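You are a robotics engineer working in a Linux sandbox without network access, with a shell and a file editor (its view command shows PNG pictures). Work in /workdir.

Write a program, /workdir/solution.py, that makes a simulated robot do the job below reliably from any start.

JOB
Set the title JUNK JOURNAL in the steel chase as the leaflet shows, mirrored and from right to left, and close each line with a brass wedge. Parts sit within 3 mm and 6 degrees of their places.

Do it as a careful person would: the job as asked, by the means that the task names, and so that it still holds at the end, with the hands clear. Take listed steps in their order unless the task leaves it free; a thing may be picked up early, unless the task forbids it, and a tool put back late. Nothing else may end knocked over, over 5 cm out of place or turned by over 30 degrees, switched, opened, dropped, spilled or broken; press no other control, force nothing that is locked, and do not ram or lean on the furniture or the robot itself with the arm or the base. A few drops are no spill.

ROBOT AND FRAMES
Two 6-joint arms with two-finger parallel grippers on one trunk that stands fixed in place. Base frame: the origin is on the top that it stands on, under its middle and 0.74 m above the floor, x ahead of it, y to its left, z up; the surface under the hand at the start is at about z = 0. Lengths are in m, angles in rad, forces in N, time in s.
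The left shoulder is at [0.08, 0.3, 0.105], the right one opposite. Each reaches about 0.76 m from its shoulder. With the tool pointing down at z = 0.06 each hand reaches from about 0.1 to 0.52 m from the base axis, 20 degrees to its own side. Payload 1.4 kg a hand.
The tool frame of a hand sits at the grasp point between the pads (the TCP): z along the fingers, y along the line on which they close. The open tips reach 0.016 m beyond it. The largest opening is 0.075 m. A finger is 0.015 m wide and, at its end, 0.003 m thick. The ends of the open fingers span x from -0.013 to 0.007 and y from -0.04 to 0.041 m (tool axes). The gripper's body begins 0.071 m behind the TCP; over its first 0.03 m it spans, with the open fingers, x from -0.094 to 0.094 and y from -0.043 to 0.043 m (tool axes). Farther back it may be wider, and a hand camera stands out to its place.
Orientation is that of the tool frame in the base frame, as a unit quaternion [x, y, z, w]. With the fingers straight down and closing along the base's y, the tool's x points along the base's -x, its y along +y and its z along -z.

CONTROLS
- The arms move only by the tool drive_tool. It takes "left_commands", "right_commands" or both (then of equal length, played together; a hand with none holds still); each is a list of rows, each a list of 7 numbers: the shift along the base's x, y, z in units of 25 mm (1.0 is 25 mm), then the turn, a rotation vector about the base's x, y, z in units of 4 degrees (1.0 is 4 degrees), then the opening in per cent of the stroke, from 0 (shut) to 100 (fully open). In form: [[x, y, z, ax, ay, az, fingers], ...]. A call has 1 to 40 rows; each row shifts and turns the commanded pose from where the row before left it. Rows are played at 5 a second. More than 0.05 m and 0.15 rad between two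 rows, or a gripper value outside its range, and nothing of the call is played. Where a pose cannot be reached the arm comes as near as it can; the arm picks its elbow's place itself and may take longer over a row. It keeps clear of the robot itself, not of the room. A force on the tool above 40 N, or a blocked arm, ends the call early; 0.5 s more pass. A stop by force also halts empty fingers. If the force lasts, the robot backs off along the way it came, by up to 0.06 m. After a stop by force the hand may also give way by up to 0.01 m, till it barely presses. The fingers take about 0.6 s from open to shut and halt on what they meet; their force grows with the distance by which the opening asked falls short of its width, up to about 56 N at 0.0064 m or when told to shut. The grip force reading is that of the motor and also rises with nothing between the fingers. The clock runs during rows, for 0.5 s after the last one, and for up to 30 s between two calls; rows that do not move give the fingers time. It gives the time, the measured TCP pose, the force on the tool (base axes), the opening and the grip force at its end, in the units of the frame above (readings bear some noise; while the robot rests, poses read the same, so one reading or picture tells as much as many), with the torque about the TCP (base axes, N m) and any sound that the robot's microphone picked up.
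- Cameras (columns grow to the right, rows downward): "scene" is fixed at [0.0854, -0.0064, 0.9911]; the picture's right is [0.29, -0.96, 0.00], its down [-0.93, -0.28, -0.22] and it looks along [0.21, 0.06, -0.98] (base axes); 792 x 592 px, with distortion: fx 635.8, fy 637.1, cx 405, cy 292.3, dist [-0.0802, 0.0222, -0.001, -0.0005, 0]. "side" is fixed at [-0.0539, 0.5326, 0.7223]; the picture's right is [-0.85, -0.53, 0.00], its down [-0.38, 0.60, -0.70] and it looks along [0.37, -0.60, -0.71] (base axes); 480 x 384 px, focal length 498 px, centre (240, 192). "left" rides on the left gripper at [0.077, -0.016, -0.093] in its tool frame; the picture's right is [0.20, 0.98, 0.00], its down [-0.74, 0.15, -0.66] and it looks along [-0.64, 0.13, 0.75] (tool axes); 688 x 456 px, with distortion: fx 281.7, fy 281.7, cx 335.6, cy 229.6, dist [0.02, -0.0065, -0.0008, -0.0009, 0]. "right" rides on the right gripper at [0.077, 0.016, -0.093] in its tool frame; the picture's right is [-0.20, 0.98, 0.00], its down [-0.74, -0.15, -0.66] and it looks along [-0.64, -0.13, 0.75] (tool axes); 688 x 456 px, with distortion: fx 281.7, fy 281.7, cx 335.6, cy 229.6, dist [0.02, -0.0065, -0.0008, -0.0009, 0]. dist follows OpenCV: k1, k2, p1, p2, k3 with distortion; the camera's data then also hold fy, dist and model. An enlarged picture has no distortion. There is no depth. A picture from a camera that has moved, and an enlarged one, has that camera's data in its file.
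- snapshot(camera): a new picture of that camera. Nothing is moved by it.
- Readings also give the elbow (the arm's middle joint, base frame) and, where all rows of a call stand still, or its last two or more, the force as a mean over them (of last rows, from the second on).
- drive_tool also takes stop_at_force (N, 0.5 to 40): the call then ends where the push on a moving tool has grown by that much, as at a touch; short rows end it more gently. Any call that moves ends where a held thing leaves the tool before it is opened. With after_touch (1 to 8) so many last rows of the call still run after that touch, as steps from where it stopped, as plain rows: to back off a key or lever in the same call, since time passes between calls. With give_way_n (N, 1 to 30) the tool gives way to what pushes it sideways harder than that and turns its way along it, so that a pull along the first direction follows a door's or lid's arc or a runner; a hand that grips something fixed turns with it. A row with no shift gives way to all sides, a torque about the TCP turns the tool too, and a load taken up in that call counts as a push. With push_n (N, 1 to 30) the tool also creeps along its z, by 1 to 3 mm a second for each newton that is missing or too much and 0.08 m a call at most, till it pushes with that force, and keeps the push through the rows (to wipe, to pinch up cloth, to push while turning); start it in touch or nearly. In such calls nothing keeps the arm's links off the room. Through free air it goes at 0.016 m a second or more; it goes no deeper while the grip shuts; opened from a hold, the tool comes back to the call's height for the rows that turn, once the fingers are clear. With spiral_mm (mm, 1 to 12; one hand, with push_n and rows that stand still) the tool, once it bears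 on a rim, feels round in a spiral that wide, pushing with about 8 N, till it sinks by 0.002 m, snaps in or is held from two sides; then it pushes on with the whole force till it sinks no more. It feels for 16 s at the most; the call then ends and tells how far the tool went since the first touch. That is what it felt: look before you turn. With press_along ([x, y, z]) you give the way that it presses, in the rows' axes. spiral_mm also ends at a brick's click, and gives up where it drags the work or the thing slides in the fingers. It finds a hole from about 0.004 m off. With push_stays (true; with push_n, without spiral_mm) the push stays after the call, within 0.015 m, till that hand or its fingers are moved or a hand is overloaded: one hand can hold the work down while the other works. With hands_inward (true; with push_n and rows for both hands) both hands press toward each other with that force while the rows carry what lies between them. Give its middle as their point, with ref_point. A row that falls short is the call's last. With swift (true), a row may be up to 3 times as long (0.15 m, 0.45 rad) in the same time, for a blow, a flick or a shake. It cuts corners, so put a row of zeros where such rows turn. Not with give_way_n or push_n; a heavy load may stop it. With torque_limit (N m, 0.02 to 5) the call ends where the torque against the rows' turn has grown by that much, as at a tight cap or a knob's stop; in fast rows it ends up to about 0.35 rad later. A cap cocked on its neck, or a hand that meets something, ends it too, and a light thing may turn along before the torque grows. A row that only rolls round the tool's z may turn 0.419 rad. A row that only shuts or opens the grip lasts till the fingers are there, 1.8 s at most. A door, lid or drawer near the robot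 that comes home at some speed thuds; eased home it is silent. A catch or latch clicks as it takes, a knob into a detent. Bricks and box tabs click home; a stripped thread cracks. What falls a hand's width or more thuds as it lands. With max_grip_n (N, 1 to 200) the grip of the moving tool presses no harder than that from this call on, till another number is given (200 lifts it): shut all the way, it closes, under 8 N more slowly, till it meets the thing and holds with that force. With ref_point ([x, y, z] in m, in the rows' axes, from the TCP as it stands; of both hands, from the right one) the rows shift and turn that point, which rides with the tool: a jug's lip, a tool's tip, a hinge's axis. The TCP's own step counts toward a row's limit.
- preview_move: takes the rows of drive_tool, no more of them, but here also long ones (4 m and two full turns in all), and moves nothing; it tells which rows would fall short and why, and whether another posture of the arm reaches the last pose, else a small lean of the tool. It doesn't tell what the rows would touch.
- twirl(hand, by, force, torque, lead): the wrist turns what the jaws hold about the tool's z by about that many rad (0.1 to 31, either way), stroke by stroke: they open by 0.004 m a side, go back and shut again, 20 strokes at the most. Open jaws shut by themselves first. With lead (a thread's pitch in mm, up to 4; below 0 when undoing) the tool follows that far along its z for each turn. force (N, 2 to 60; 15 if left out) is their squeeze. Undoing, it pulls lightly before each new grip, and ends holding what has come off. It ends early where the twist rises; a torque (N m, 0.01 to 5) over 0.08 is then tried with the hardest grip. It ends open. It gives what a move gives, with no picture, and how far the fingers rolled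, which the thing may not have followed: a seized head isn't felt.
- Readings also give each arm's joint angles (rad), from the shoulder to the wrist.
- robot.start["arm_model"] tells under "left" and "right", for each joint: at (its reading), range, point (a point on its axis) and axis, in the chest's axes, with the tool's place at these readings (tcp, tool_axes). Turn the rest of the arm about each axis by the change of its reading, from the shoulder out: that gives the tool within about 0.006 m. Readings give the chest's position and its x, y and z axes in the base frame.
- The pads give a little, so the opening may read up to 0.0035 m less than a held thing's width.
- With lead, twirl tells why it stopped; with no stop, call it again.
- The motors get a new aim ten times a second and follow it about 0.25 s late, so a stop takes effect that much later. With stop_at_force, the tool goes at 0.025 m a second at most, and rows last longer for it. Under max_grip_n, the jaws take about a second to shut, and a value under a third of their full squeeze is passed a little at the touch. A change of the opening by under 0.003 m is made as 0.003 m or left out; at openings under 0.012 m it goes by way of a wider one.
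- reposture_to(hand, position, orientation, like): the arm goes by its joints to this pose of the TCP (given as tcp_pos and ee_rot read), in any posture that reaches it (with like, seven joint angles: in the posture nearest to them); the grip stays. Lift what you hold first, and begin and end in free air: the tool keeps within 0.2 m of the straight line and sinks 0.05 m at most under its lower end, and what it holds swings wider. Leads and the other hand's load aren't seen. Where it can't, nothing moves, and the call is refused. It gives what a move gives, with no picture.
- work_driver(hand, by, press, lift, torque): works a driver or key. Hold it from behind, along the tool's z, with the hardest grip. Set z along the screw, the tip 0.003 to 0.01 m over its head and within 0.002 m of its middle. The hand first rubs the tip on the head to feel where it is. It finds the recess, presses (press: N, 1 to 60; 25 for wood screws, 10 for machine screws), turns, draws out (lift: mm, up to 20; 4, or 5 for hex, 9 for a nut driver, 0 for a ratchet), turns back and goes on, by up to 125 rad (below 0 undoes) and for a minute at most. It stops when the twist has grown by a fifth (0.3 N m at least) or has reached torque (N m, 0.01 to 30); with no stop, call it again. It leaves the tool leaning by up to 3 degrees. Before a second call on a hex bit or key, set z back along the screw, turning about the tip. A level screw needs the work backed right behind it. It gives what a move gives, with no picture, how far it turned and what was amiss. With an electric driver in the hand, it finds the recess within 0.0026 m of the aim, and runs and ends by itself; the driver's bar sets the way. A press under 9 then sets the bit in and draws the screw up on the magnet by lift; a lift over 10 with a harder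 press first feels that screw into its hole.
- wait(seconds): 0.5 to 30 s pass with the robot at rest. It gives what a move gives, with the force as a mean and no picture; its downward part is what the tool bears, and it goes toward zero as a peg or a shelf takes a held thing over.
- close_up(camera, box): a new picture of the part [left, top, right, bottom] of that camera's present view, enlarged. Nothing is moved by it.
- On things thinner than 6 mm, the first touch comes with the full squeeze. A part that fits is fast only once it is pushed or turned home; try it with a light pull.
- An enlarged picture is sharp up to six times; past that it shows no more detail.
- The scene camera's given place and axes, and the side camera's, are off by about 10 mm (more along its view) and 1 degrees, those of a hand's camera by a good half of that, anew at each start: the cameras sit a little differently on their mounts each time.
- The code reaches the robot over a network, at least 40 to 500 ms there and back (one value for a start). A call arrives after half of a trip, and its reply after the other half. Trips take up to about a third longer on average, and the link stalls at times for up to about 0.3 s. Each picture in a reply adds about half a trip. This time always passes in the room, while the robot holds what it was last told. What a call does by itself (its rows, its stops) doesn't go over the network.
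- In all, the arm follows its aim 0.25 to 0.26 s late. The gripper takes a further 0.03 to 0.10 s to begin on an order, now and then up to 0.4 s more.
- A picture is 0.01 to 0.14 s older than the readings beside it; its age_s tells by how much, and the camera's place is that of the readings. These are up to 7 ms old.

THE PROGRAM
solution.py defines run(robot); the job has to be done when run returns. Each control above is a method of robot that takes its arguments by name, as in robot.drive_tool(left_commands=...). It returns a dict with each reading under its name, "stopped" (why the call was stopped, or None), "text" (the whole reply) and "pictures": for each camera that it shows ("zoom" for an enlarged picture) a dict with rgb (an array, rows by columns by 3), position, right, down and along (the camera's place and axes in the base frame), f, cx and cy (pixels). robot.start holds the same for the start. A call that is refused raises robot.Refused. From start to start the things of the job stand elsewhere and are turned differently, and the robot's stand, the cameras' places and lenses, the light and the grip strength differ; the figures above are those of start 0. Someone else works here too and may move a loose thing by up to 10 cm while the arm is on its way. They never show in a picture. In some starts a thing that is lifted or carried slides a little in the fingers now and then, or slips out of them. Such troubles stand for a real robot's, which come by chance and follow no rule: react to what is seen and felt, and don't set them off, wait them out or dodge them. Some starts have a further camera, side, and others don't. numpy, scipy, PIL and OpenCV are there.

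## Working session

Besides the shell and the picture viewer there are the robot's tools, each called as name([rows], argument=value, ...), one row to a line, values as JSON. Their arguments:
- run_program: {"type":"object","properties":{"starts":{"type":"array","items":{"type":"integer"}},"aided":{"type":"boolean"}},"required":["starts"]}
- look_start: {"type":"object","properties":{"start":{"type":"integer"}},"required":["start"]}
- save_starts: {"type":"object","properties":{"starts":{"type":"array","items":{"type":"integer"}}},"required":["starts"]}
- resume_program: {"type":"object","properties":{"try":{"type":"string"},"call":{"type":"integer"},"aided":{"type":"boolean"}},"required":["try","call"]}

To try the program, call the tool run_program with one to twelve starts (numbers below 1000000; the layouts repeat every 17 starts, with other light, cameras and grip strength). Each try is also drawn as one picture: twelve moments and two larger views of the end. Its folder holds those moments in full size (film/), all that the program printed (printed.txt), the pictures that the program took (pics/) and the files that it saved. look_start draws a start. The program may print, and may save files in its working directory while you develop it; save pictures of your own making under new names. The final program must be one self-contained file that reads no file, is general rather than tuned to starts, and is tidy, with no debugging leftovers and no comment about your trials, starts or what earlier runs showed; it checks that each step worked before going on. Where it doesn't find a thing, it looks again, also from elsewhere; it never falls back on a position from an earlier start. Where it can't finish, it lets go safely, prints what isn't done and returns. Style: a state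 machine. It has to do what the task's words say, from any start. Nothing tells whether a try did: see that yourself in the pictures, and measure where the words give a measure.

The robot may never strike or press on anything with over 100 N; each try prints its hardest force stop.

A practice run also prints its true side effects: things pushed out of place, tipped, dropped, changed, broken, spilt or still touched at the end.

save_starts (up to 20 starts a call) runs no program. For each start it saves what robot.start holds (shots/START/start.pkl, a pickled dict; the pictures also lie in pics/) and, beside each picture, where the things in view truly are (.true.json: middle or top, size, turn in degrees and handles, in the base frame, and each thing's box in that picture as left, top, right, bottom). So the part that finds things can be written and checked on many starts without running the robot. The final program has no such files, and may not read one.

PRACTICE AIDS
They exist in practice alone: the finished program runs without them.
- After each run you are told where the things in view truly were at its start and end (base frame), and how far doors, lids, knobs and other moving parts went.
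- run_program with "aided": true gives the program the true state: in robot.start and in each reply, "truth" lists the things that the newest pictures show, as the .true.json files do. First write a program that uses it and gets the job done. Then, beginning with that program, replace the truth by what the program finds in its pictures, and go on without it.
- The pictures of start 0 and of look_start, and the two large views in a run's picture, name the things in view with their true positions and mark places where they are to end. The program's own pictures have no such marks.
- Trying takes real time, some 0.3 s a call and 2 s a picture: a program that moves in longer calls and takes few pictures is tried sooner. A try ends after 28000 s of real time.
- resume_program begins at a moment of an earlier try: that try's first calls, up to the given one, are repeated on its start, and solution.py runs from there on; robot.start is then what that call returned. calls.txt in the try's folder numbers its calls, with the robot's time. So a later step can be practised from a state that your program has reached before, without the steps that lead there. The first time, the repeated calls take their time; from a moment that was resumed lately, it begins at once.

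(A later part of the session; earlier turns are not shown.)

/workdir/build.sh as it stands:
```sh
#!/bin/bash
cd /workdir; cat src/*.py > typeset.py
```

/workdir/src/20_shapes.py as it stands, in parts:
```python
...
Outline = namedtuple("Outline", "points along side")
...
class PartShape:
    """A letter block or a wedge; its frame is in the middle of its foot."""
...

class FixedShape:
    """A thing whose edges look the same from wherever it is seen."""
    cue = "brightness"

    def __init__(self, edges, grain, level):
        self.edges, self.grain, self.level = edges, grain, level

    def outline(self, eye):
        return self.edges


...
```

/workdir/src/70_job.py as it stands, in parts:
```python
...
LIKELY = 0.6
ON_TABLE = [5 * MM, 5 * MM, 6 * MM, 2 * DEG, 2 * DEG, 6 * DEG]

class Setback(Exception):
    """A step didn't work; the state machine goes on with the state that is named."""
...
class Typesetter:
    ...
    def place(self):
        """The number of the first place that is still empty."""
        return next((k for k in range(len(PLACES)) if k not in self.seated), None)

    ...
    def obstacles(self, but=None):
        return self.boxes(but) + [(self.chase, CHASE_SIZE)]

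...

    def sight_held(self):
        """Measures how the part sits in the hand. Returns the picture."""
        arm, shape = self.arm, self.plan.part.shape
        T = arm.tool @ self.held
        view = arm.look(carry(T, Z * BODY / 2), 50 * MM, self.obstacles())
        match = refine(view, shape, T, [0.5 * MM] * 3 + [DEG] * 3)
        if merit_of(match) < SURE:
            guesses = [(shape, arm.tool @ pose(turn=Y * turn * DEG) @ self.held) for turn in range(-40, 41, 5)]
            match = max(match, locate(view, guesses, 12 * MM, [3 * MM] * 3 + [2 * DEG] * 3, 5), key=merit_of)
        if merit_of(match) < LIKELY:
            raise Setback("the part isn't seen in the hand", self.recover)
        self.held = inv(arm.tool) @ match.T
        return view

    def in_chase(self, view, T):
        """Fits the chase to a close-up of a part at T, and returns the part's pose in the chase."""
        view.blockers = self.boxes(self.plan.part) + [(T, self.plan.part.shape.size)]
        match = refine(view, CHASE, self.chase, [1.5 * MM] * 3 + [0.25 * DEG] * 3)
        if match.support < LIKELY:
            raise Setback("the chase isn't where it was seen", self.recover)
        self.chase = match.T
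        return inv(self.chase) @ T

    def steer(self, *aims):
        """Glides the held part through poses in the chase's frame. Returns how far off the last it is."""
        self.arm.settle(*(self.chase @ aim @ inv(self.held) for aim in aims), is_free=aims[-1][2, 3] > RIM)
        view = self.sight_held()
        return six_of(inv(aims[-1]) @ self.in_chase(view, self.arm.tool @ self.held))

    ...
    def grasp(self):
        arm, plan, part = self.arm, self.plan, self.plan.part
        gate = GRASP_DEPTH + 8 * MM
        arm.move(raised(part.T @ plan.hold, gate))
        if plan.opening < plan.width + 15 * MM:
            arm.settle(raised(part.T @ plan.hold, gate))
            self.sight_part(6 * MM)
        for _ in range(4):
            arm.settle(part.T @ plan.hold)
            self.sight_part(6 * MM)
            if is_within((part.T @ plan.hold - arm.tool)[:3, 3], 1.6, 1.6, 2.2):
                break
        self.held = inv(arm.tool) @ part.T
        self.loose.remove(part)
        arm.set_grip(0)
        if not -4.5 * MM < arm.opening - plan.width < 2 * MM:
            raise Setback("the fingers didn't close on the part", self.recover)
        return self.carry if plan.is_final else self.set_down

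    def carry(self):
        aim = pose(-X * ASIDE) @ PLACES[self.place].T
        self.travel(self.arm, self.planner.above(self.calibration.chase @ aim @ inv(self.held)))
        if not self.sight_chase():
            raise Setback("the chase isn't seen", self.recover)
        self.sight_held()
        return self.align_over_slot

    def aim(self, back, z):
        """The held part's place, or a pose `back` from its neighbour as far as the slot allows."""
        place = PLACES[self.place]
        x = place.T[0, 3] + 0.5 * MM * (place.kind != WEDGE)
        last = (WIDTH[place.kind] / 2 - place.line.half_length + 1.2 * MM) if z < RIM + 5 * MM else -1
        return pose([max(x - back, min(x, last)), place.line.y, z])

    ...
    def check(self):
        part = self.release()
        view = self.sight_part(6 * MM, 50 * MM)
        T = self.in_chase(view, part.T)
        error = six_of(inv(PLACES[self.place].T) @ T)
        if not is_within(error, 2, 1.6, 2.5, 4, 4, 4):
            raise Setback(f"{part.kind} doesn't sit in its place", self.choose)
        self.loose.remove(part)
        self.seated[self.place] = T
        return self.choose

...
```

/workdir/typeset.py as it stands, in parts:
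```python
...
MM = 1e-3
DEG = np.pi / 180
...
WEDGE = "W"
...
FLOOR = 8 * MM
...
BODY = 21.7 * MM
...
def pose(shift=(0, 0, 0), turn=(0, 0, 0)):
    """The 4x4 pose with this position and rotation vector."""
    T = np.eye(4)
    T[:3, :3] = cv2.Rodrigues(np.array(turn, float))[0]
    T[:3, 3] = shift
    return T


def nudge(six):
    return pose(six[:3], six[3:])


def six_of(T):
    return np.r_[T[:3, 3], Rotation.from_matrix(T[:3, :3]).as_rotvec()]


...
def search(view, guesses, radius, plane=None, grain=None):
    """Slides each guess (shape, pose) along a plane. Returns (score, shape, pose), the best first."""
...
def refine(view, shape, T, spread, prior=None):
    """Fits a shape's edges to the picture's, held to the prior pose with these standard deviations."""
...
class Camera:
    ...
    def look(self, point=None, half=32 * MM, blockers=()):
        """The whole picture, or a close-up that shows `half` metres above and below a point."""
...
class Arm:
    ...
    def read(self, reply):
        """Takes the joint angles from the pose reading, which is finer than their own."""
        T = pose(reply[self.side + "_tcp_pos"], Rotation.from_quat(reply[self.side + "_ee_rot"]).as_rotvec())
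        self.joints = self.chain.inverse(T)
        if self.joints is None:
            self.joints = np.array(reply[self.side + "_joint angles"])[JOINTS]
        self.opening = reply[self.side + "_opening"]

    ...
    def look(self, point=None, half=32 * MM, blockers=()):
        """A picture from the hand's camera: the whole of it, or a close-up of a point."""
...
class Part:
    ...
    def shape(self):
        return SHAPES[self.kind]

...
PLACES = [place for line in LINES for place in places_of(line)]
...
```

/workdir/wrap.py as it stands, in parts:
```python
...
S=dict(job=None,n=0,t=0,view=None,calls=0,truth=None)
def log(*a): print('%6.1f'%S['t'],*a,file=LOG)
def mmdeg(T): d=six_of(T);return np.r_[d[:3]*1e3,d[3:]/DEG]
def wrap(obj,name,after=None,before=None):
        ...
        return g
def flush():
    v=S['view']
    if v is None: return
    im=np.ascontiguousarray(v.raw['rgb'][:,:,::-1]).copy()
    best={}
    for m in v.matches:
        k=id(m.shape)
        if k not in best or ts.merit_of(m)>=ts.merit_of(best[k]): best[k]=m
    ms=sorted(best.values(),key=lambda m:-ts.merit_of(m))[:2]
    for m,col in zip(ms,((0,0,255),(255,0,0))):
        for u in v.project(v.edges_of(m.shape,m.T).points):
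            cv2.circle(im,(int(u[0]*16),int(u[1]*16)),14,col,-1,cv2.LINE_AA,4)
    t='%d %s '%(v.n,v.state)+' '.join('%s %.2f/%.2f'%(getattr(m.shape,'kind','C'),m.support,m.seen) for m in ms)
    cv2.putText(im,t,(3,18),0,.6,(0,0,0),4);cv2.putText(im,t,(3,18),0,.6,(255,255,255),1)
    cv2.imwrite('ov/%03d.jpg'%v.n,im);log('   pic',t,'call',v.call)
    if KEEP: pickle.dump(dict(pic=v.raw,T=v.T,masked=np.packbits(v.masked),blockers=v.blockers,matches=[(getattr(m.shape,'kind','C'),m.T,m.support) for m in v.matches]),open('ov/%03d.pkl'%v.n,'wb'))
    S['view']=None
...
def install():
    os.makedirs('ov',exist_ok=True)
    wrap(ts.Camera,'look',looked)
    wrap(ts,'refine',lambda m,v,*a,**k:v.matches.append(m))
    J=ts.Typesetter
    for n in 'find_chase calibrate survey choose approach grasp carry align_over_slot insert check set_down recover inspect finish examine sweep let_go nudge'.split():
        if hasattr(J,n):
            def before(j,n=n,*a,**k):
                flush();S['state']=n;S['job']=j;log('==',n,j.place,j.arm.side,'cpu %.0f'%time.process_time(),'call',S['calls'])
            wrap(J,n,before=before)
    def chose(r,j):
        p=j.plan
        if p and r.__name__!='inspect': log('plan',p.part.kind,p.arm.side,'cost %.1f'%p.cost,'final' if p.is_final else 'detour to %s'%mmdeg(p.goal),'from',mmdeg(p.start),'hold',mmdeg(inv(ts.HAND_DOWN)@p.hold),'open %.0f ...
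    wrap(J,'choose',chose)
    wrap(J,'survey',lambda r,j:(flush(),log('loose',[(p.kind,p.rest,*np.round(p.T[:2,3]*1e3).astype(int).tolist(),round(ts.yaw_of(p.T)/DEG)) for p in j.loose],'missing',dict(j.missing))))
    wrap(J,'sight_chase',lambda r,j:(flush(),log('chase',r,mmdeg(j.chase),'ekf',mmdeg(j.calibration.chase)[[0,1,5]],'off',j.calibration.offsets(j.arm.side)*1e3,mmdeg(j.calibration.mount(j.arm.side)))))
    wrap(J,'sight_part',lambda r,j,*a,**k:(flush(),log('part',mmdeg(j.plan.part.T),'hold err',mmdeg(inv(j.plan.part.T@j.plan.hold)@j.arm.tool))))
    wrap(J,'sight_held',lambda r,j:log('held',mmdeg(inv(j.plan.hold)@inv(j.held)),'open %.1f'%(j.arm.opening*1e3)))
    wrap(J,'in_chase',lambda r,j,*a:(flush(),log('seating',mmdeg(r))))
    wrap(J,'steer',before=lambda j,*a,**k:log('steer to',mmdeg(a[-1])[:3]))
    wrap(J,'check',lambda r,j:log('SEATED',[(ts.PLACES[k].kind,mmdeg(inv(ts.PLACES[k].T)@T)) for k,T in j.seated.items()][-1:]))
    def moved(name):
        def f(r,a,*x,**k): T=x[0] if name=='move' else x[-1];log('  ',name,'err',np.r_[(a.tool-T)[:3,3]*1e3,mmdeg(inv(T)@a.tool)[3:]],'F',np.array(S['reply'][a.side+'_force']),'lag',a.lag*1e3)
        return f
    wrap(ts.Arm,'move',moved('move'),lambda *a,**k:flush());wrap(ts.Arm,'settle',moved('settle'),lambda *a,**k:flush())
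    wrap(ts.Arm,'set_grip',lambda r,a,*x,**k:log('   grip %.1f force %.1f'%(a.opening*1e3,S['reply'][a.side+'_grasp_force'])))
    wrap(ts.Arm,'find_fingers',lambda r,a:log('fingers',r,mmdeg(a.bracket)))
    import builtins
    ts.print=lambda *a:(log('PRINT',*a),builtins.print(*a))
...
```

View /workdir/pics/ov1.png

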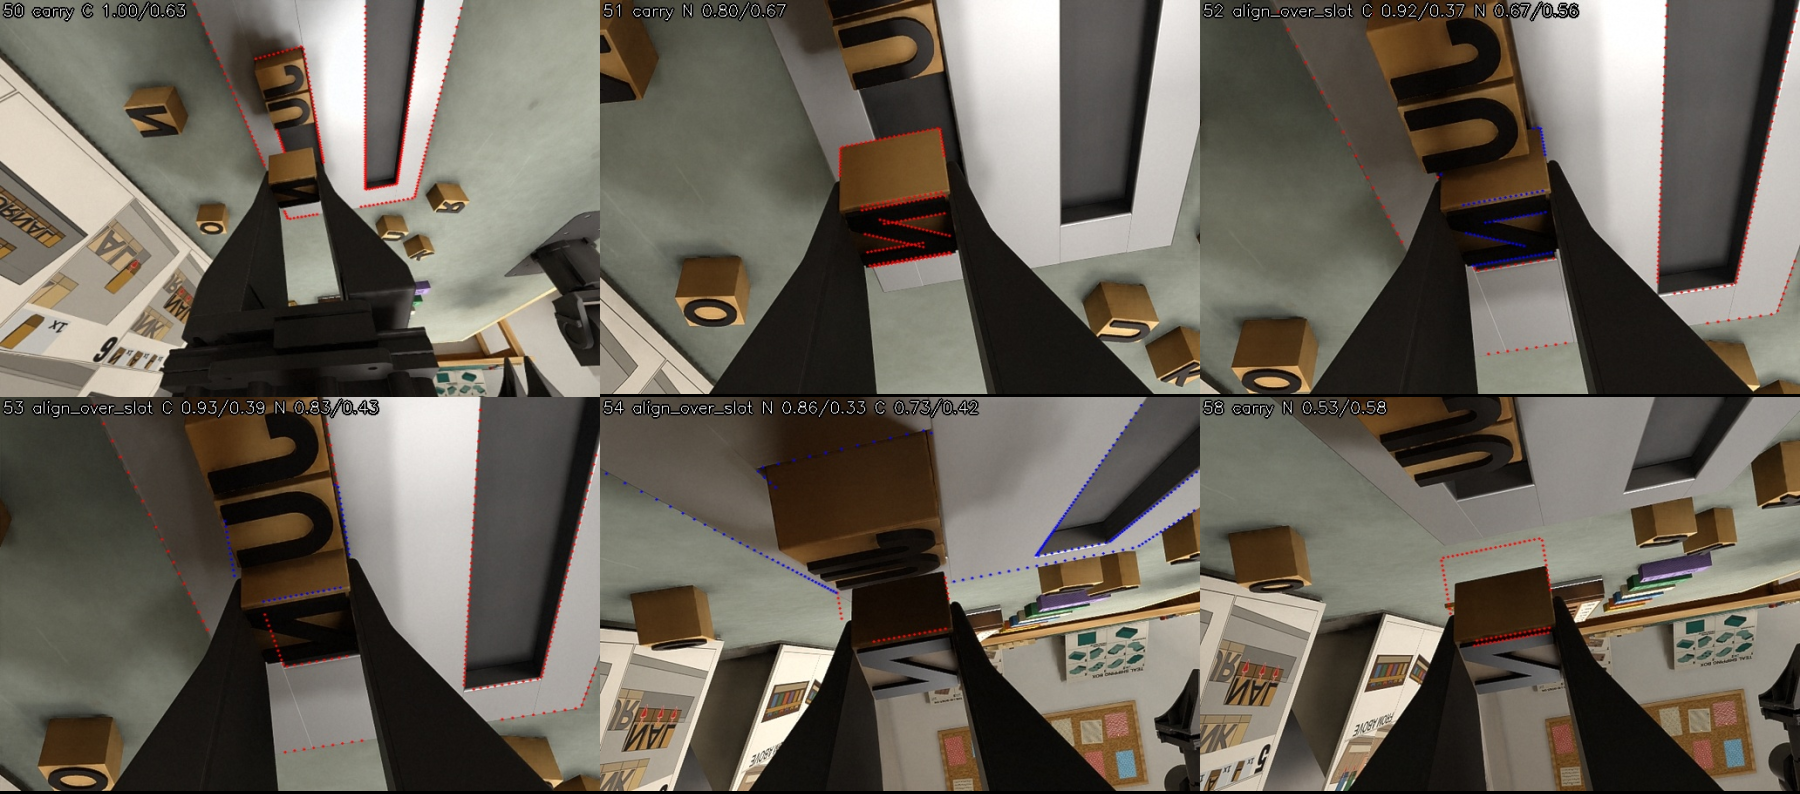

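View /workdir/pics/ov.png

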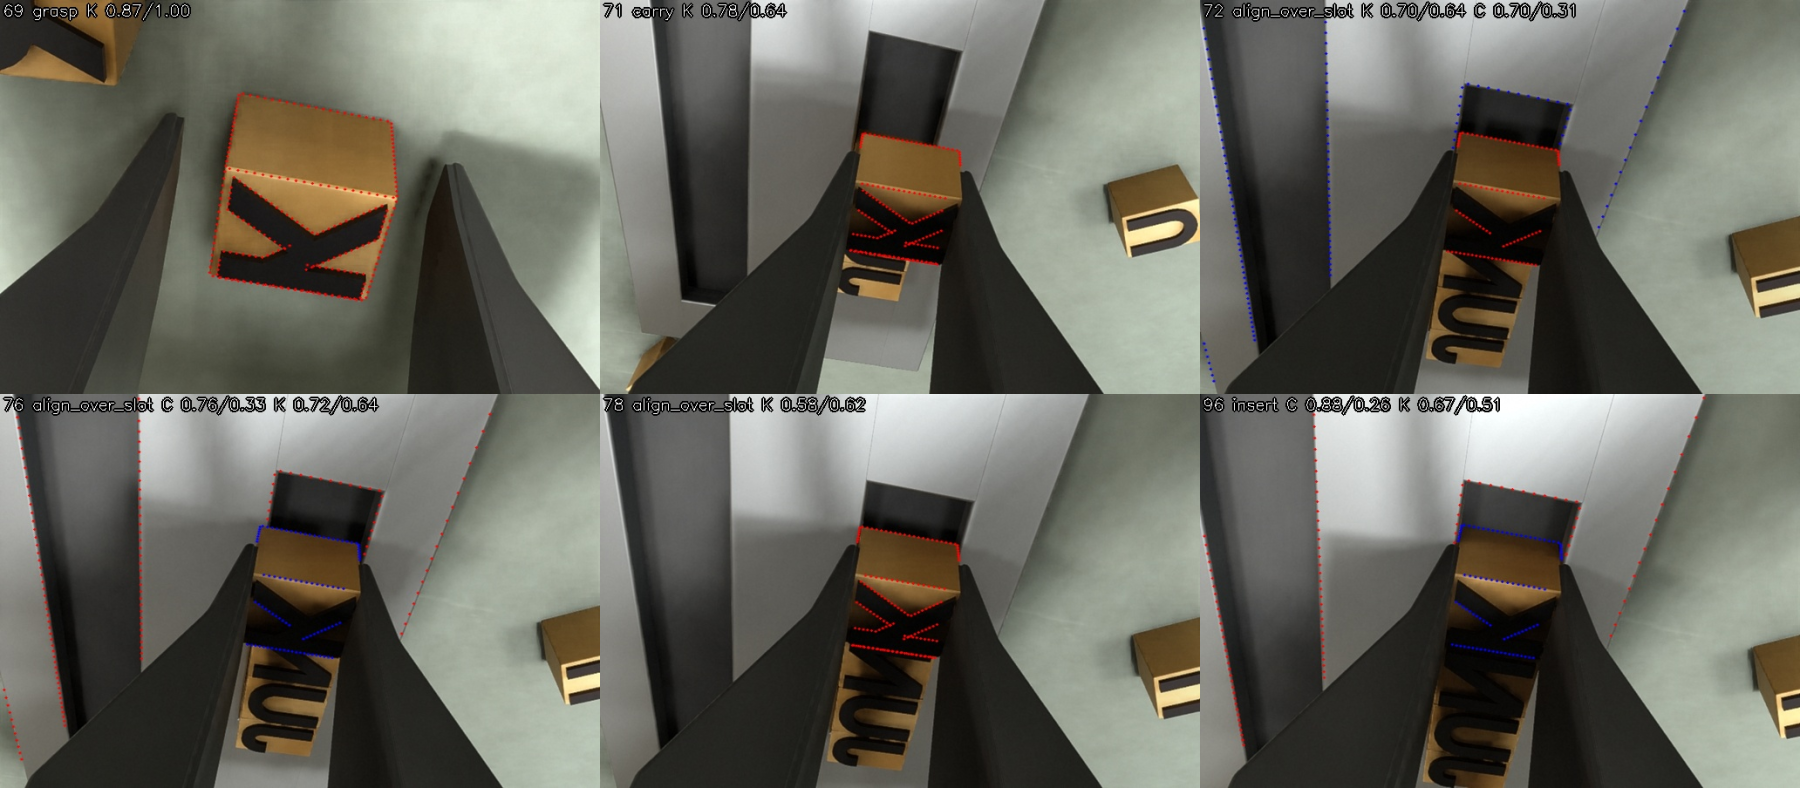

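```bash
cd /workdir && python - <<'EOF'
p='src/20_shapes.py';s=open(p).read()
s=s.replace('''class FixedShape:''','''class HeldShape:
    """A part with the pose `held` in another frame, such as the hand's."""
    cue, grain, level = PartShape.cue, PartShape.grain, 0

    def __init__(self, shape, held):
        self.shape, self.held = shape, held

    def outline(self, eye):
        points, along, side = self.shape.outline(carry(inv(self.held), eye))
        return Outline(carry(self.held, points), along @ self.held[:3, :3].T, side @ self.held[:3, :3].T)


class FixedShape:''')
open(p,'w').write(s)

p='src/70_job.py';s=open(p).read()
a=s.index('    def sight_held');b=s.index('    def in_chase')
s=s[:a]+'''    def look_at_held(self):
        """A close-up of the held part, and how well the part agrees with the way it is thought to sit."""
        tool = self.arm.tool
        view = self.arm.look(carry(tool @ self.held, Z * BODY / 2), 50 * MM, self.obstacles())
        return view, refine(view, HeldShape(self.plan.part.shape, self.held), tool, UNSLIPPED)

    def measure_slip(self):
        """Between the pads the part lies in shadow, so a new pose counts only if it fits clearly better."""
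        view, kept = self.look_at_held()
        tool = self.arm.tool
        guesses = [(kept.shape, tool @ pose(Z * depth * MM, Y * turn * DEG))
                   for turn in range(-45, 46, 5) for depth in (0, 6)]
        across = pose(tool[:3, 3] - view.eye) @ view.T
        fits = [refine(view, shape, T, SLIPPED, prior=tool) for _, shape, T in search(view, guesses, 8 * MM, across)[:5]]
        best = max(fits, key=lambda fit: fit.support * fit.seen)
        if best.support * best.seen < (kept.support + 0.15) * kept.seen:
            best = kept
        self.held = inv(tool) @ best.T @ self.held
        self.grip_support = best.support

'''+s[b:]
s=s.replace('''        view = self.sight_held()
        return six_of''','''        view, kept = self.look_at_held()
        if kept.support < 0.5 * self.grip_support:
            raise Setback("the part has shifted in the fingers", self.recover)
        return six_of''')
s=s.replace("self.sight_held()","self.measure_slip()")
s=s.replace('''        self.held = inv(arm.tool) @ part.T
''','''        error = six_of(inv(arm.tool) @ part.T @ plan.hold)
        self.held = nudge(error * [1, 0, 1, 0, 1, 0]) @ inv(plan.hold)
''')
s=s.replace("ON_TABLE = [","UNSLIPPED = [0.02 * MM, 0.3 * MM, 0.02 * MM, 0.05 * DEG, 0.05 * DEG, 0.05 * DEG]\nSLIPPED = [3 * MM, 0.1 * MM, 5 * MM, 0.1 * DEG, 30 * DEG, 0.1 * DEG]\nON_TABLE = [")
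s=s.replace('''        T = self.in_chase(view, part.T)
        error = six_of(inv(PLACES[self.place].T) @ T)
''','''        T = self.in_chase(view, part.T)
        if abs(T[2, 3] - FLOOR) < 3 * MM:
            ray = carry(T, Z * BODY) - carry(inv(self.chase), view.eye)
            T = pose(ray * (FLOOR - T[2, 3]) / ray[2]) @ T
        error = six_of(inv(PLACES[self.place].T) @ T)
''')
s=s.replace("0.5 * MM * (place.kind != WEDGE)","0.2 * MM * (place.kind != WEDGE)")
open(p,'w').write(s)

p='wrap.py';s=open(p).read()
s=s.replace("""    wrap(J,'sight_held',lambda r,j:log('held',mmdeg(inv(j.plan.hold)@inv(j.held)),'open %.1f'%(j.arm.opening*1e3)))""",
"""    def slip(r,j):
        ms=S['view'].matches;b=max(ms[1:],key=lambda m:m.support*m.seen);t=j.arm.tool
        log('held',mmdeg(j.held@j.plan.hold),'kept %.2f/%.2f'%(ms[0].support,ms[0].seen),'free %.2f/%.2f'%(b.support,b.seen),mmdeg(inv(t)@b.T),'SLIP' if j.grip_support!=ms[0].support else '','open %.1f'%(j.arm.opening*1e3),truth_near((t@j.held)[:3,3]))
    wrap(J,'measure_slip',slip)""")
s=s.replace("def flush():","""def truth_near(p):
    T=[t for t in S['truth'] or [] if 'letter' in t['name'] or 'wedge' in t['name']]
    if not T: return ''
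    t=min(T,key=lambda t:np.linalg.norm(np.array(t['centre'])-p));return 'TRUE %s %s yaw %s tilt %s'%(t['name'][6:9],t['centre'],t['yaw'],t['tilt'])
def flush():""")
s=s.replace("getattr(m.shape,'kind','C')","kind(m.shape)").replace("def truth_near","def kind(s): return 'h'+s.shape.kind if hasattr(s,'held') else getattr(s,'kind','C')\ndef truth_near")
s=s.replace("dict(pic=v.raw,","dict(tool=S['job'].arm.tool,held=S['job'].held,pic=v.raw,")
open(p,'w').write(s)
EOF
./build.sh
```

```text
(no output)
```

run_program(starts=[5,0,2,6], aided=true)

```text
start 5: the program ran to its end; ended at 515 s after 213 calls; force stops 0; side effects: ty o1 is still touched; picture: runs/018_start5/film.png
truly, at the start (base frame, m): type chase middle [0.368, -0.001, 0.008], turned -88.0 degrees; letter j block middle [0.104, -0.047, 0.012], turned 118.0 degrees; letter u block middle [0.316, 0.158, 0.012], turned -113.0 degrees; letter n block middle [0.484, -0.028, 0.012], turned -96.0 degrees; letter k block middle [0.276, 0.217, 0.012], turned -41.0 degrees; brass wedge middle [0.252, -0.173, 0.011], turned 99.0 degrees; letter j block middle [0.256, 0.036, 0.012], turned -44.0 degrees; letter o block middle [0.502, 0.092, 0.012], turned -102.0 degrees; letter u block middle [0.443, 0.242, 0.012], turned -61.0 degrees; letter r block middle [0.268, 0.115, 0.012], turned 71.0 degrees; letter n block middle [0.412, -0.201, 0.012], turned -48.0 degrees; letter a block middle [0.502, -0.122, 0.012], turned 73.0 degrees; letter l block middle [0.251, -0.072, 0.012], turned 0.0 degrees; brass wedge middle [0.35, -0.174, 0.011], turned 45.0 degrees; purple ticket pack middle [0.257, 0.395, 0.007], turned -87.0 degrees; green ticket pack middle [0.257, 0.469, 0.007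], turned -94.0 degrees
truly, at the end (base frame, m): type chase middle [0.368, -0.001, 0.008], turned -88.0 degrees; letter j block middle [0.34, -0.071, 0.019], turned -89.0 degrees; letter u block middle [0.316, 0.158, 0.012], turned -113.0 degrees; letter n block middle [0.484, -0.028, 0.012], turned -96.0 degrees; letter k block middle [0.397, 0.02, 0.019], turned -88.0 degrees; brass wedge middle [0.397, 0.038, 0.018], turned 92.0 degrees; letter j block middle [0.398, -0.04, 0.019], turned -88.0 degrees; letter o block middle [0.503, 0.092, 0.012], turned -102.0 degrees; letter u block middle [0.399, -0.022, 0.019], turned -88.0 degrees; letter r block middle [0.268, 0.115, 0.012], turned 71.0 degrees; letter n block middle [0.397, -0.001, 0.019], turned 92.0 degrees; letter a block middle [0.502, -0.122, 0.012], turned 73.0 degrees; letter l block middle [0.251, -0.072, 0.012], turned 0.0 degrees; brass wedge middle [0.35, -0.174, 0.011], turned 45.0 degrees; music section middle [0.05, -0.562, 0.013], turned -89.0 degrees; page rest middle [0.12, -0.562, 0.006], turned -90.0 degrees
carry: out of reach
carry: out of reach
carry: out of reach
carry: out of reach
carry: out of reach
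carry: out of reach
carry: out of reach
carry: out of reach
carry: out of reach
carry: out of reach
carry: out of reach
carry: out of reach
Traceback (most recent call last):
  File "/workdir/wrap.py", line 92, in run
    try: ts.run(Robot(robot))
         ~~~~~~^^^^^^^^^^^^^^
  File "/workdir/typeset.py", line 1334, in run
    Typesetter(robot).run()
    ~~~~~~~~~~~~~~~~~~~~~^^
  File "/workdir/typeset.py", line 1009, in run
    self.finish()
    ~~~~~~~~~~~^^
  File "/workdir/wrap.py", line 15, in g
    r=f(*a,**k)
  File "/workdir/typeset.py", line 1329, in finish
    self.park(arm)
    ~~~~~~~~~^^^^^
  File "/workdir/typeset.py", line 1057, in park
    self.travel(arm, T)
    ~~~~~~~~~~~^^^^^^^^
  File "/workdir/typeset.py", line 1050, in travel
    arm.move(clear)
    ~~~~~~~~^^^^^^^
  File "/workdir/wrap.py", line 15, in g
    r=f(*a,**k)
  File "/workdir/typeset.py", line 672, in move
    start, end = self.joints, self.reach(T)
                              ~~~~~~~~~~^^^
  File "/workdir/typeset.py", line 667, in reach
    raise Interrupted("out of reach")
typeset.Interrupted: out of reach
robot time 515 cpu 27 pics 93 calls 213

start 0: the program ran to its end; ended at 455 s after 213 calls; force stops 0; side effects: none; picture: runs/018_start0/film.png
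truly, at the start (base frame, m): type chase middle [0.361, 0.056, 0.008], turned 1.0 degrees; letter j block middle [0.373, -0.313, 0.012], turned -57.0 degrees; letter u block middle [0.355, 0.183, 0.012], turned -147.0 degrees; letter n block middle [0.397, -0.059, 0.012], turned -43.0 degrees; letter k block middle [0.31, 0.289, 0.012], turned -47.0 degrees; brass wedge middle [0.179, -0.142, 0.011], turned 94.0 degrees; letter j block middle [0.21, 0.116, 0.012], turned 79.0 degrees; letter o block middle [0.373, -0.217, 0.012], turned 9.0 degrees; letter u block middle [0.203, -0.023, 0.012], turned 81.0 degrees; letter r block middle [0.261, 0.28, 0.012], turned 139.0 degrees; letter n block middle [0.503, 0.004, 0.012], turned 144.0 degrees; letter a block middle [0.455, -0.064, 0.012], turned 63.0 degrees; letter l block middle [0.488, -0.143, 0.012], turned 89.0 degrees; brass wedge middle [0.269, -0.196, 0.011], turned -58.0 degrees; purple ticket pack middle [0.257, 0.345, 0.007], turned -87.0 degrees; green ticket pack middle [0.257, 0.419, 0.007], turned -94.0 degrees
truly, at the end (base frame, m): type chase middle [0.361, 0.056, 0.008], turned 1.0 degrees; letter j block middle [0.4, 0.087, 0.019], turned 1.0 degrees; letter u block middle [0.311, 0.212, 0.012], turned -149.0 degrees; letter n block middle [0.397, -0.059, 0.012], turned -43.0 degrees; letter k block middle [0.31, 0.289, 0.012], turned -47.0 degrees; brass wedge middle [0.179, -0.142, 0.011], turned 94.0 degrees; letter j block middle [0.539, -0.435, 0.012], turned 171.0 degrees; letter o block middle [0.373, -0.217, 0.012], turned 9.0 degrees; letter u block middle [0.203, -0.023, 0.012], turned 81.0 degrees; letter r block middle [0.261, 0.28, 0.012], turned 139.0 degrees; letter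 n block middle [0.503, 0.004, 0.012], turned 144.0 degrees; letter a block middle [0.455, -0.064, 0.012], turned 63.0 degrees; letter l block middle [0.488, -0.143, 0.012], turned 89.0 degrees; brass wedge middle [0.269, -0.196, 0.011], turned -58.0 degrees; blue ticket pack middle [0.257, 0.567, 0.007], turned -92.0 degrees; cream ticket pack middle [0.257, 0.493, 0.007], turned -86.0 degrees
check: J doesn't sit in its place
check: J doesn't sit in its place
align_over_slot: the part doesn't come in line with the slot
align_over_slot: the part doesn't come in line with the slot
align_over_slot: the part doesn't come in line with the slot
align_over_slot: the part doesn't come in line with the slot
align_over_slot: the part doesn't come in line with the slot
align_over_slot: the part doesn't come in line with the slot
align_over_slot: the part has shifted in the fingers
align_over_slot: out of reach
carry: out of reach
carry: out of reach
Traceback (most recent call last):
  File "/workdir/wrap.py", line 92, in run
    try: ts.run(Robot(robot))
         ~~~~~~^^^^^^^^^^^^^^
  File "/workdir/typeset.py", line 1334, in run
    Typesetter(robot).run()
    ~~~~~~~~~~~~~~~~~~~~~^^
  File "/workdir/typeset.py", line 1009, in run
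    self.finish()
    ~~~~~~~~~~~^^
  File "/workdir/wrap.py", line 15, in g
    r=f(*a,**k)
  File "/workdir/typeset.py", line 1329, in finish
    self.park(arm)
    ~~~~~~~~~^^^^^
  File "/workdir/typeset.py", line 1057, in park
    self.travel(arm, T)
    ~~~~~~~~~~~^^^^^^^^
  File "/workdir/typeset.py", line 1051, in travel
    arm.play(self.planner.route(arm, T))
    ~~~~~~~~^^^^^^^^^^^^^^^^^^^^^^^^^^^^
  File "/workdir/typeset.py", line 655, in play
    raise Interrupted(reply["stopped"] or "out of reach")
typeset.Interrupted: stopped in row 29 (right hand): the held thing left the tool; the commanded pose is now the measured one
robot time 455 cpu 34 pics 109 calls 213

start 2: the program ran to its end; ended at 794 s after 372 calls; force stops 0; side effects: none; picture: runs/018_start2/film.png
truly, at the start (base frame, m): type chase middle [0.378, -0.223, 0.008], turned -89.0 degrees; letter j block middle [0.277, -0.26, 0.012], turned -45.0 degrees; letter u block middle [0.234, -0.176, 0.012], turned -39.0 degrees; letter n block middle [0.434, -0.491, 0.012], turned 15.0 degrees; letter k block middle [0.492, -0.256, 0.012], turned -56.0 degrees; brass wedge middle [0.259, -0.471, 0.011], turned 136.0 degrees; letter j block middle [0.148, 0.053, 0.012], turned -94.0 degrees; letter o block middle [0.335, -0.449, 0.012], turned -59.0 degrees; letter u block middle [0.204, -0.421, 0.012], turned 120.0 degrees; letter r block middle [0.155, -0.101, 0.012], turned -46.0 degrees; letter n block middle [0.476, -0.327, 0.012], turned 169.0 degrees; letter a block middle [0.451, -0.432, 0.012], turned -145.0 degrees; letter l block middle [0.473, -0.203, 0.012], turned 54.0 degrees; brass wedge middle [0.305, -0.369, 0.011], turned 24.0 degrees; ticket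 rack middle [0.377, 0.33, 0.023], turned -90.0 degrees; keeper bar middle [0.48, 0.33, 0.011], turned -88.0 degrees
truly, at the end (base frame, m): type chase middle [0.378, -0.223, 0.008], turned -89.0 degrees; letter j block middle [0.35, -0.295, 0.019], turned -89.0 degrees; letter u block middle [0.408, -0.244, 0.019], turned -89.0 degrees; letter n block middle [0.348, -0.214, 0.019], turned -89.0 degrees; letter k block middle [0.407, -0.202, 0.019], turned -89.0 degrees; brass wedge middle [0.407, -0.184, 0.018], turned -89.0 degrees; letter j block middle [0.409, -0.262, 0.019], turned -89.0 degrees; letter o block middle [0.349, -0.275, 0.019], turned 91.0 degrees; letter u block middle [0.349, -0.254, 0.019], turned -89.0 degrees; letter r block middle [0.348, -0.235, 0.019], turned -89.0 degrees; letter n block middle [0.408, -0.223, 0.019], turned -89.0 degrees; letter a block middle [0.347, -0.191, 0.019], turned -89.0 degrees; letter l block middle [0.347, -0.17, 0.019], turned -89.0 degrees; brass wedge middle [0.346, -0.153, 0.018], turned 91.0 degrees; marbled section middle [0.05, -0.724, 0.013], turned -89.0 degrees; orange ticket pack middle [0.257, 0.441, 0.007], turned -83.0 degrees
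insert: the part doesn't go home
check: K doesn't sit in its place
check: W doesn't sit in its place
Not done: []
robot time 794 cpu 54 pics 171 calls 372

start 6: the program ran to its end; ended at 563 s after 277 calls; force stops 0; side effects: ty u1 is still touched; picture: runs/018_start6/film.png
truly, at the start (base frame, m): type chase middle [0.45, -0.019, 0.008], turned 89.0 degrees; letter j block middle [0.279, -0.032, 0.012], turned -129.0 degrees; letter u block middle [0.359, 0.162, 0.012], turned 40.0 degrees; letter n block middle [0.466, -0.2, 0.012], turned -5.0 degrees; letter k block middle [0.292, 0.166, 0.012], turned -24.0 degrees; brass wedge middle [0.252, -0.17, 0.011], turned 158.0 degrees; letter j block middle [0.418, 0.263, 0.012], turned 169.0 degrees; letter o block middle [0.322, -0.022, 0.012], turned -180.0 degrees; letter u block middle [0.27, 0.259, 0.012], turned 122.0 degrees; letter r block middle [0.417, 0.172, 0.012], turned -109.0 degrees; letter n block middle [0.341, 0.031, 0.012], turned -124.0 degrees; letter a block middle [0.366, -0.209, 0.012], turned -7.0 degrees; letter l block middle [0.188, -0.151, 0.012], turned -19.0 degrees; brass wedge middle [0.302, -0.074, 0.011], turned 115.0 degrees; purple ticket pack middle [0.257, 0.345, 0.007], turned -87.0 degrees; green ticket pack middle [0.257, 0.419, 0.007], turned -94.0 degrees
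truly, at the end (base frame, m): type chase middle [0.45, -0.019, 0.008], turned 89.0 degrees; letter j block middle [0.279, -0.032, 0.012], turned -129.0 degrees; letter u block middle [0.359, 0.162, 0.012], turned 40.0 degrees; letter n block middle [0.466, -0.2, 0.012], turned -5.0 degrees; letter k block middle [0.292, 0.166, 0.012], turned -24.0 degrees; brass wedge middle [0.252, -0.17, 0.011], turned 158.0 degrees; letter j block middle [0.421, 0.02, 0.019], turned 90.0 degrees; letter o block middle [0.322, -0.022, 0.012], turned -180.0 degrees; letter u block middle [0.072, 0.541, 0.109], turned -94.0 degrees; letter r block middle [0.417, 0.172, 0.012], turned -109.0 degrees; letter n block middle [0.341, 0.031, 0.012], turned -124.0 degrees; letter a block middle [0.366, -0.209, 0.012], turned -7.0 degrees; letter l block middle [0.188, -0.151, 0.012], turned -19.0 degrees; brass wedge middle [0.302, -0.074, 0.011], turned 115.0 degrees; marbled section middle [0.05, -0.524, 0.013], turned -89.0 degrees; music section middle [0.05, -0.612, 0.013], turned -89.0 degrees
insert: the part doesn't go home
insert: the part doesn't go home
insert: the part doesn't go home
insert: the part doesn't go home
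insert: the part doesn't go home
insert: the part doesn't go home
insert: the part doesn't go home
align_over_slot: the part doesn't come in line with the slot
align_over_slot: the part doesn't come in line with the slot
align_over_slot: the part doesn't come in line with the slot
align_over_slot: the part doesn't come in line with the slot
align_over_slot: the part doesn't come in line with the slot
Not done: ['U', 'N', 'K', 'W', 'J', 'O', 'U', 'R', 'N', 'A', 'L', 'W']
robot time 563 cpu 32 pics 140 calls 277
```

```bash
cd /workdir; for r in runs/018*; do echo $r; grep "PRINT\|SEATED\|STOP\|SOUND\|Error\|SLIP" $r/log.txt | cut -c1-190; done
```

```text
runs/018_start0
 119.5 held [ 0.1 -0.   0.3  0.   0.2 -0. ] kept 0.36/0.62 free 0.80/0.61 [-0.2 -0.  -0.3  0.  -0.2 -0. ] SLIP open 24.3 TRUE  j  [0.396, 0.085, 0.062] yaw 1.0 tilt 1
 140.4 PRINT check: J doesn't sit in its place
 170.7 held [-0.5  0.   0.8  0.  -1.  -0. ] kept 0.77/0.67 free 0.94/0.67 [-0.6  0.   0.9  0.  -1.  -0. ] SLIP open 24.3 TRUE  j  [0.395, 0.087, 0.057] yaw 2.0 tilt 1
 186.6 PRINT check: J doesn't sit in its place
 220.3 held [-1.2 -0.   1.3  0.   0.5 -0. ] kept 0.25/0.61 free 0.77/0.61 [-0.3 -0.  -0.2  0.  -0.1 -0. ] SLIP open 24.3 TRUE  j  [0.392, 0.09, 0.061] yaw 2.0 tilt 1
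 250.8 PRINT align_over_slot: the part doesn't come in line with the slot
 283.6 PRINT align_over_slot: the part doesn't come in line with the slot
 315.9 PRINT align_over_slot: the part doesn't come in line with the slot
 347.5 PRINT align_over_slot: the part doesn't come in line with the slot
 380.6 PRINT align_over_slot: the part doesn't come in line with the slot
 413.0 PRINT align_over_slot: the part doesn't come in line with the slot
 415.7 held [-0.8 -0.  20.8  0.  40.9 -0.1] kept 0.77/0.61 free 0.57/1.00 [-0.7  0.  19.  -0.  40.4 -0. ] SLIP open 24.3 TRUE  j  [0.4, 0.087, 0.019] yaw 1.0 tilt 0
 442.2 PRINT align_over_slot: the part has shifted in the fingers
 445.3 held [-1.4  0.   1.4  0.   0.8 -0.1] kept 0.11/1.00 free 0.87/0.60 [ 12.6   0.  -14.   -0.  -40.1  -0. ] SLIP open 24.3 TRUE  j  [0.383, 0.087, 0.072] yaw 3.0 tilt 40
 445.3 PRINT align_over_slot: out of reach
 448.7 PRINT carry: out of reach
 448.7 PRINT carry: out of reach
 455.2 STOPPED stopped in row 29 (right hand): the held thing left the tool; the commanded pose is now the measured one
runs/018_start2
 139.2 SEATED [('J', array([ 0.5, -0. ,  0. , -0.1,  1.5,  0. ]))]
 175.1 SEATED [('U', array([ 0.9, -0. ,  0. , -0. , -0.3,  0. ]))]
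 240.0 PRINT insert: the part doesn't go home
 263.6 SEATED [('N', array([ 0.9,  0.2,  0. , -0.3,  0.4, -0.2]))]
 303.2 PRINT check: K doesn't sit in its place
 346.4 SEATED [('K', array([ 0.3, -0.4,  0. , -0.2, -0.6,  0.5]))]
 391.9 SEATED [('W', array([ 1.4, -0.6,  0. , -0.3, -0.1, -0.7]))]
 430.9 SEATED [('J', array([-0.2,  0.4,  0. , -0.3,  0.6,  0.3]))]
 471.0 SEATED [('O', array([-0.5, -0.8,  0. , -1.6,  1.2,  0.5]))]
 519.0 SEATED [('U', array([ 0. ,  0.2,  0. , -1. , -1.3, -0.5]))]
 543.1 held [-1.3 -0.1 -0.1  0.   0.2 -0. ] kept 0.55/0.57 free 0.92/0.56 [-0.5 -0.1  0.1  0.   0.2 -0. ] SLIP open 24.4 TRUE  r  [0.347, -0.227, 0.06] yaw -89.0 tilt 1
 568.1 SEATED [('R', array([ 1.3,  0. ,  0. , -0.8, -1.3, -0.2]))]
 620.6 SEATED [('N', array([ 0.1,  0.1,  0. , -0.3, -0.5,  0.2]))]
 645.2 held [ 1.   0.   1.4 -0.1  0.3  0.1] kept 0.38/0.63 free 0.82/0.63 [-0.2  0.  -0.5 -0.1  0.1  0.1] SLIP open 24.4 TRUE  a  [0.349, -0.19, 0.056] yaw -90.0 tilt 1
 661.9 SEATED [('A', array([ 0.9,  0.1,  0. , -0.6, -0.3, -0.7]))]
 709.7 SEATED [('L', array([ 1.1, -0. ,  0. , -0.5, -1.4, -1. ]))]
 753.0 PRINT check: W doesn't sit in its place
 784.2 SEATED [('W', array([ 0.5, -0.6,  0. , -1.3,  0.4,  0. ]))]
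 793.5 PRINT Not done: []
runs/018_start5
 105.5 SEATED [('J', array([ 0.5, -0.5,  0. , -0.4,  0.2, -0.1]))]
 214.9 SEATED [('U', array([-0.4,  0.5,  0. , -0.4,  0.3, -0.4]))]
 268.7 SEATED [('N', array([-0.2, -0.1,  0. , -0. ,  0.3,  0. ]))]
 326.6 SEATED [('K', array([-0.6,  0.4,  0. , -0.3, -0. ,  0.2]))]
 389.0 SEATED [('W', array([ 0.7,  0.5,  0. ,  0.5, -0.2, -0.9]))]
 471.1 held [ 1.  -0.  -1.4 -0.  -0.9  0. ] kept 0.44/0.66 free 0.88/0.66 [ 0.1 -0.  -0.6 -0.  -0.1  0. ] SLIP open 24.4 TRUE  j  [0.336, -0.064, 0.062] yaw -88.0 tilt 1
 487.8 SEATED [('J', array([-0.2,  0.1,  0. , -0.1,  0. , -0.6]))]
 514.6 PRINT carry: out of reach
 514.6 PRINT carry: out of reach
 514.6 PRINT carry: out of reach
 514.6 PRINT carry: out of reach
 514.6 PRINT carry: out of reach
 514.6 PRINT carry: out of reach
 514.6 PRINT carry: out of reach
 514.6 PRINT carry: out of reach
 514.6 PRINT carry: out of reach
 514.6 PRINT carry: out of reach
 514.6 PRINT carry: out of reach
 514.6 PRINT carry: out of reach
runs/018_start6
 153.2 SEATED [('J', array([ 0.5, -0.4,  0. , -0.8,  1.1,  1.1]))]
 207.2 PRINT insert: the part doesn't go home
 234.3 PRINT insert: the part doesn't go home
 269.8 PRINT insert: the part doesn't go home
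 306.4 PRINT insert: the part doesn't go home
 337.7 PRINT insert: the part doesn't go home
 372.7 PRINT insert: the part doesn't go home
 400.1 PRINT insert: the part doesn't go home
 430.8 PRINT align_over_slot: the part doesn't come in line with the slot
 461.2 PRINT align_over_slot: the part doesn't come in line with the slot
 491.5 PRINT align_over_slot: the part doesn't come in line with the slot
 522.3 PRINT align_over_slot: the part doesn't come in line with the slot
 553.2 PRINT align_over_slot: the part doesn't come in line with the slot
 563.2 PRINT Not done: ['U', 'N', 'K', 'W', 'J', 'O', 'U', 'R', 'N', 'A', 'L', 'W']
```

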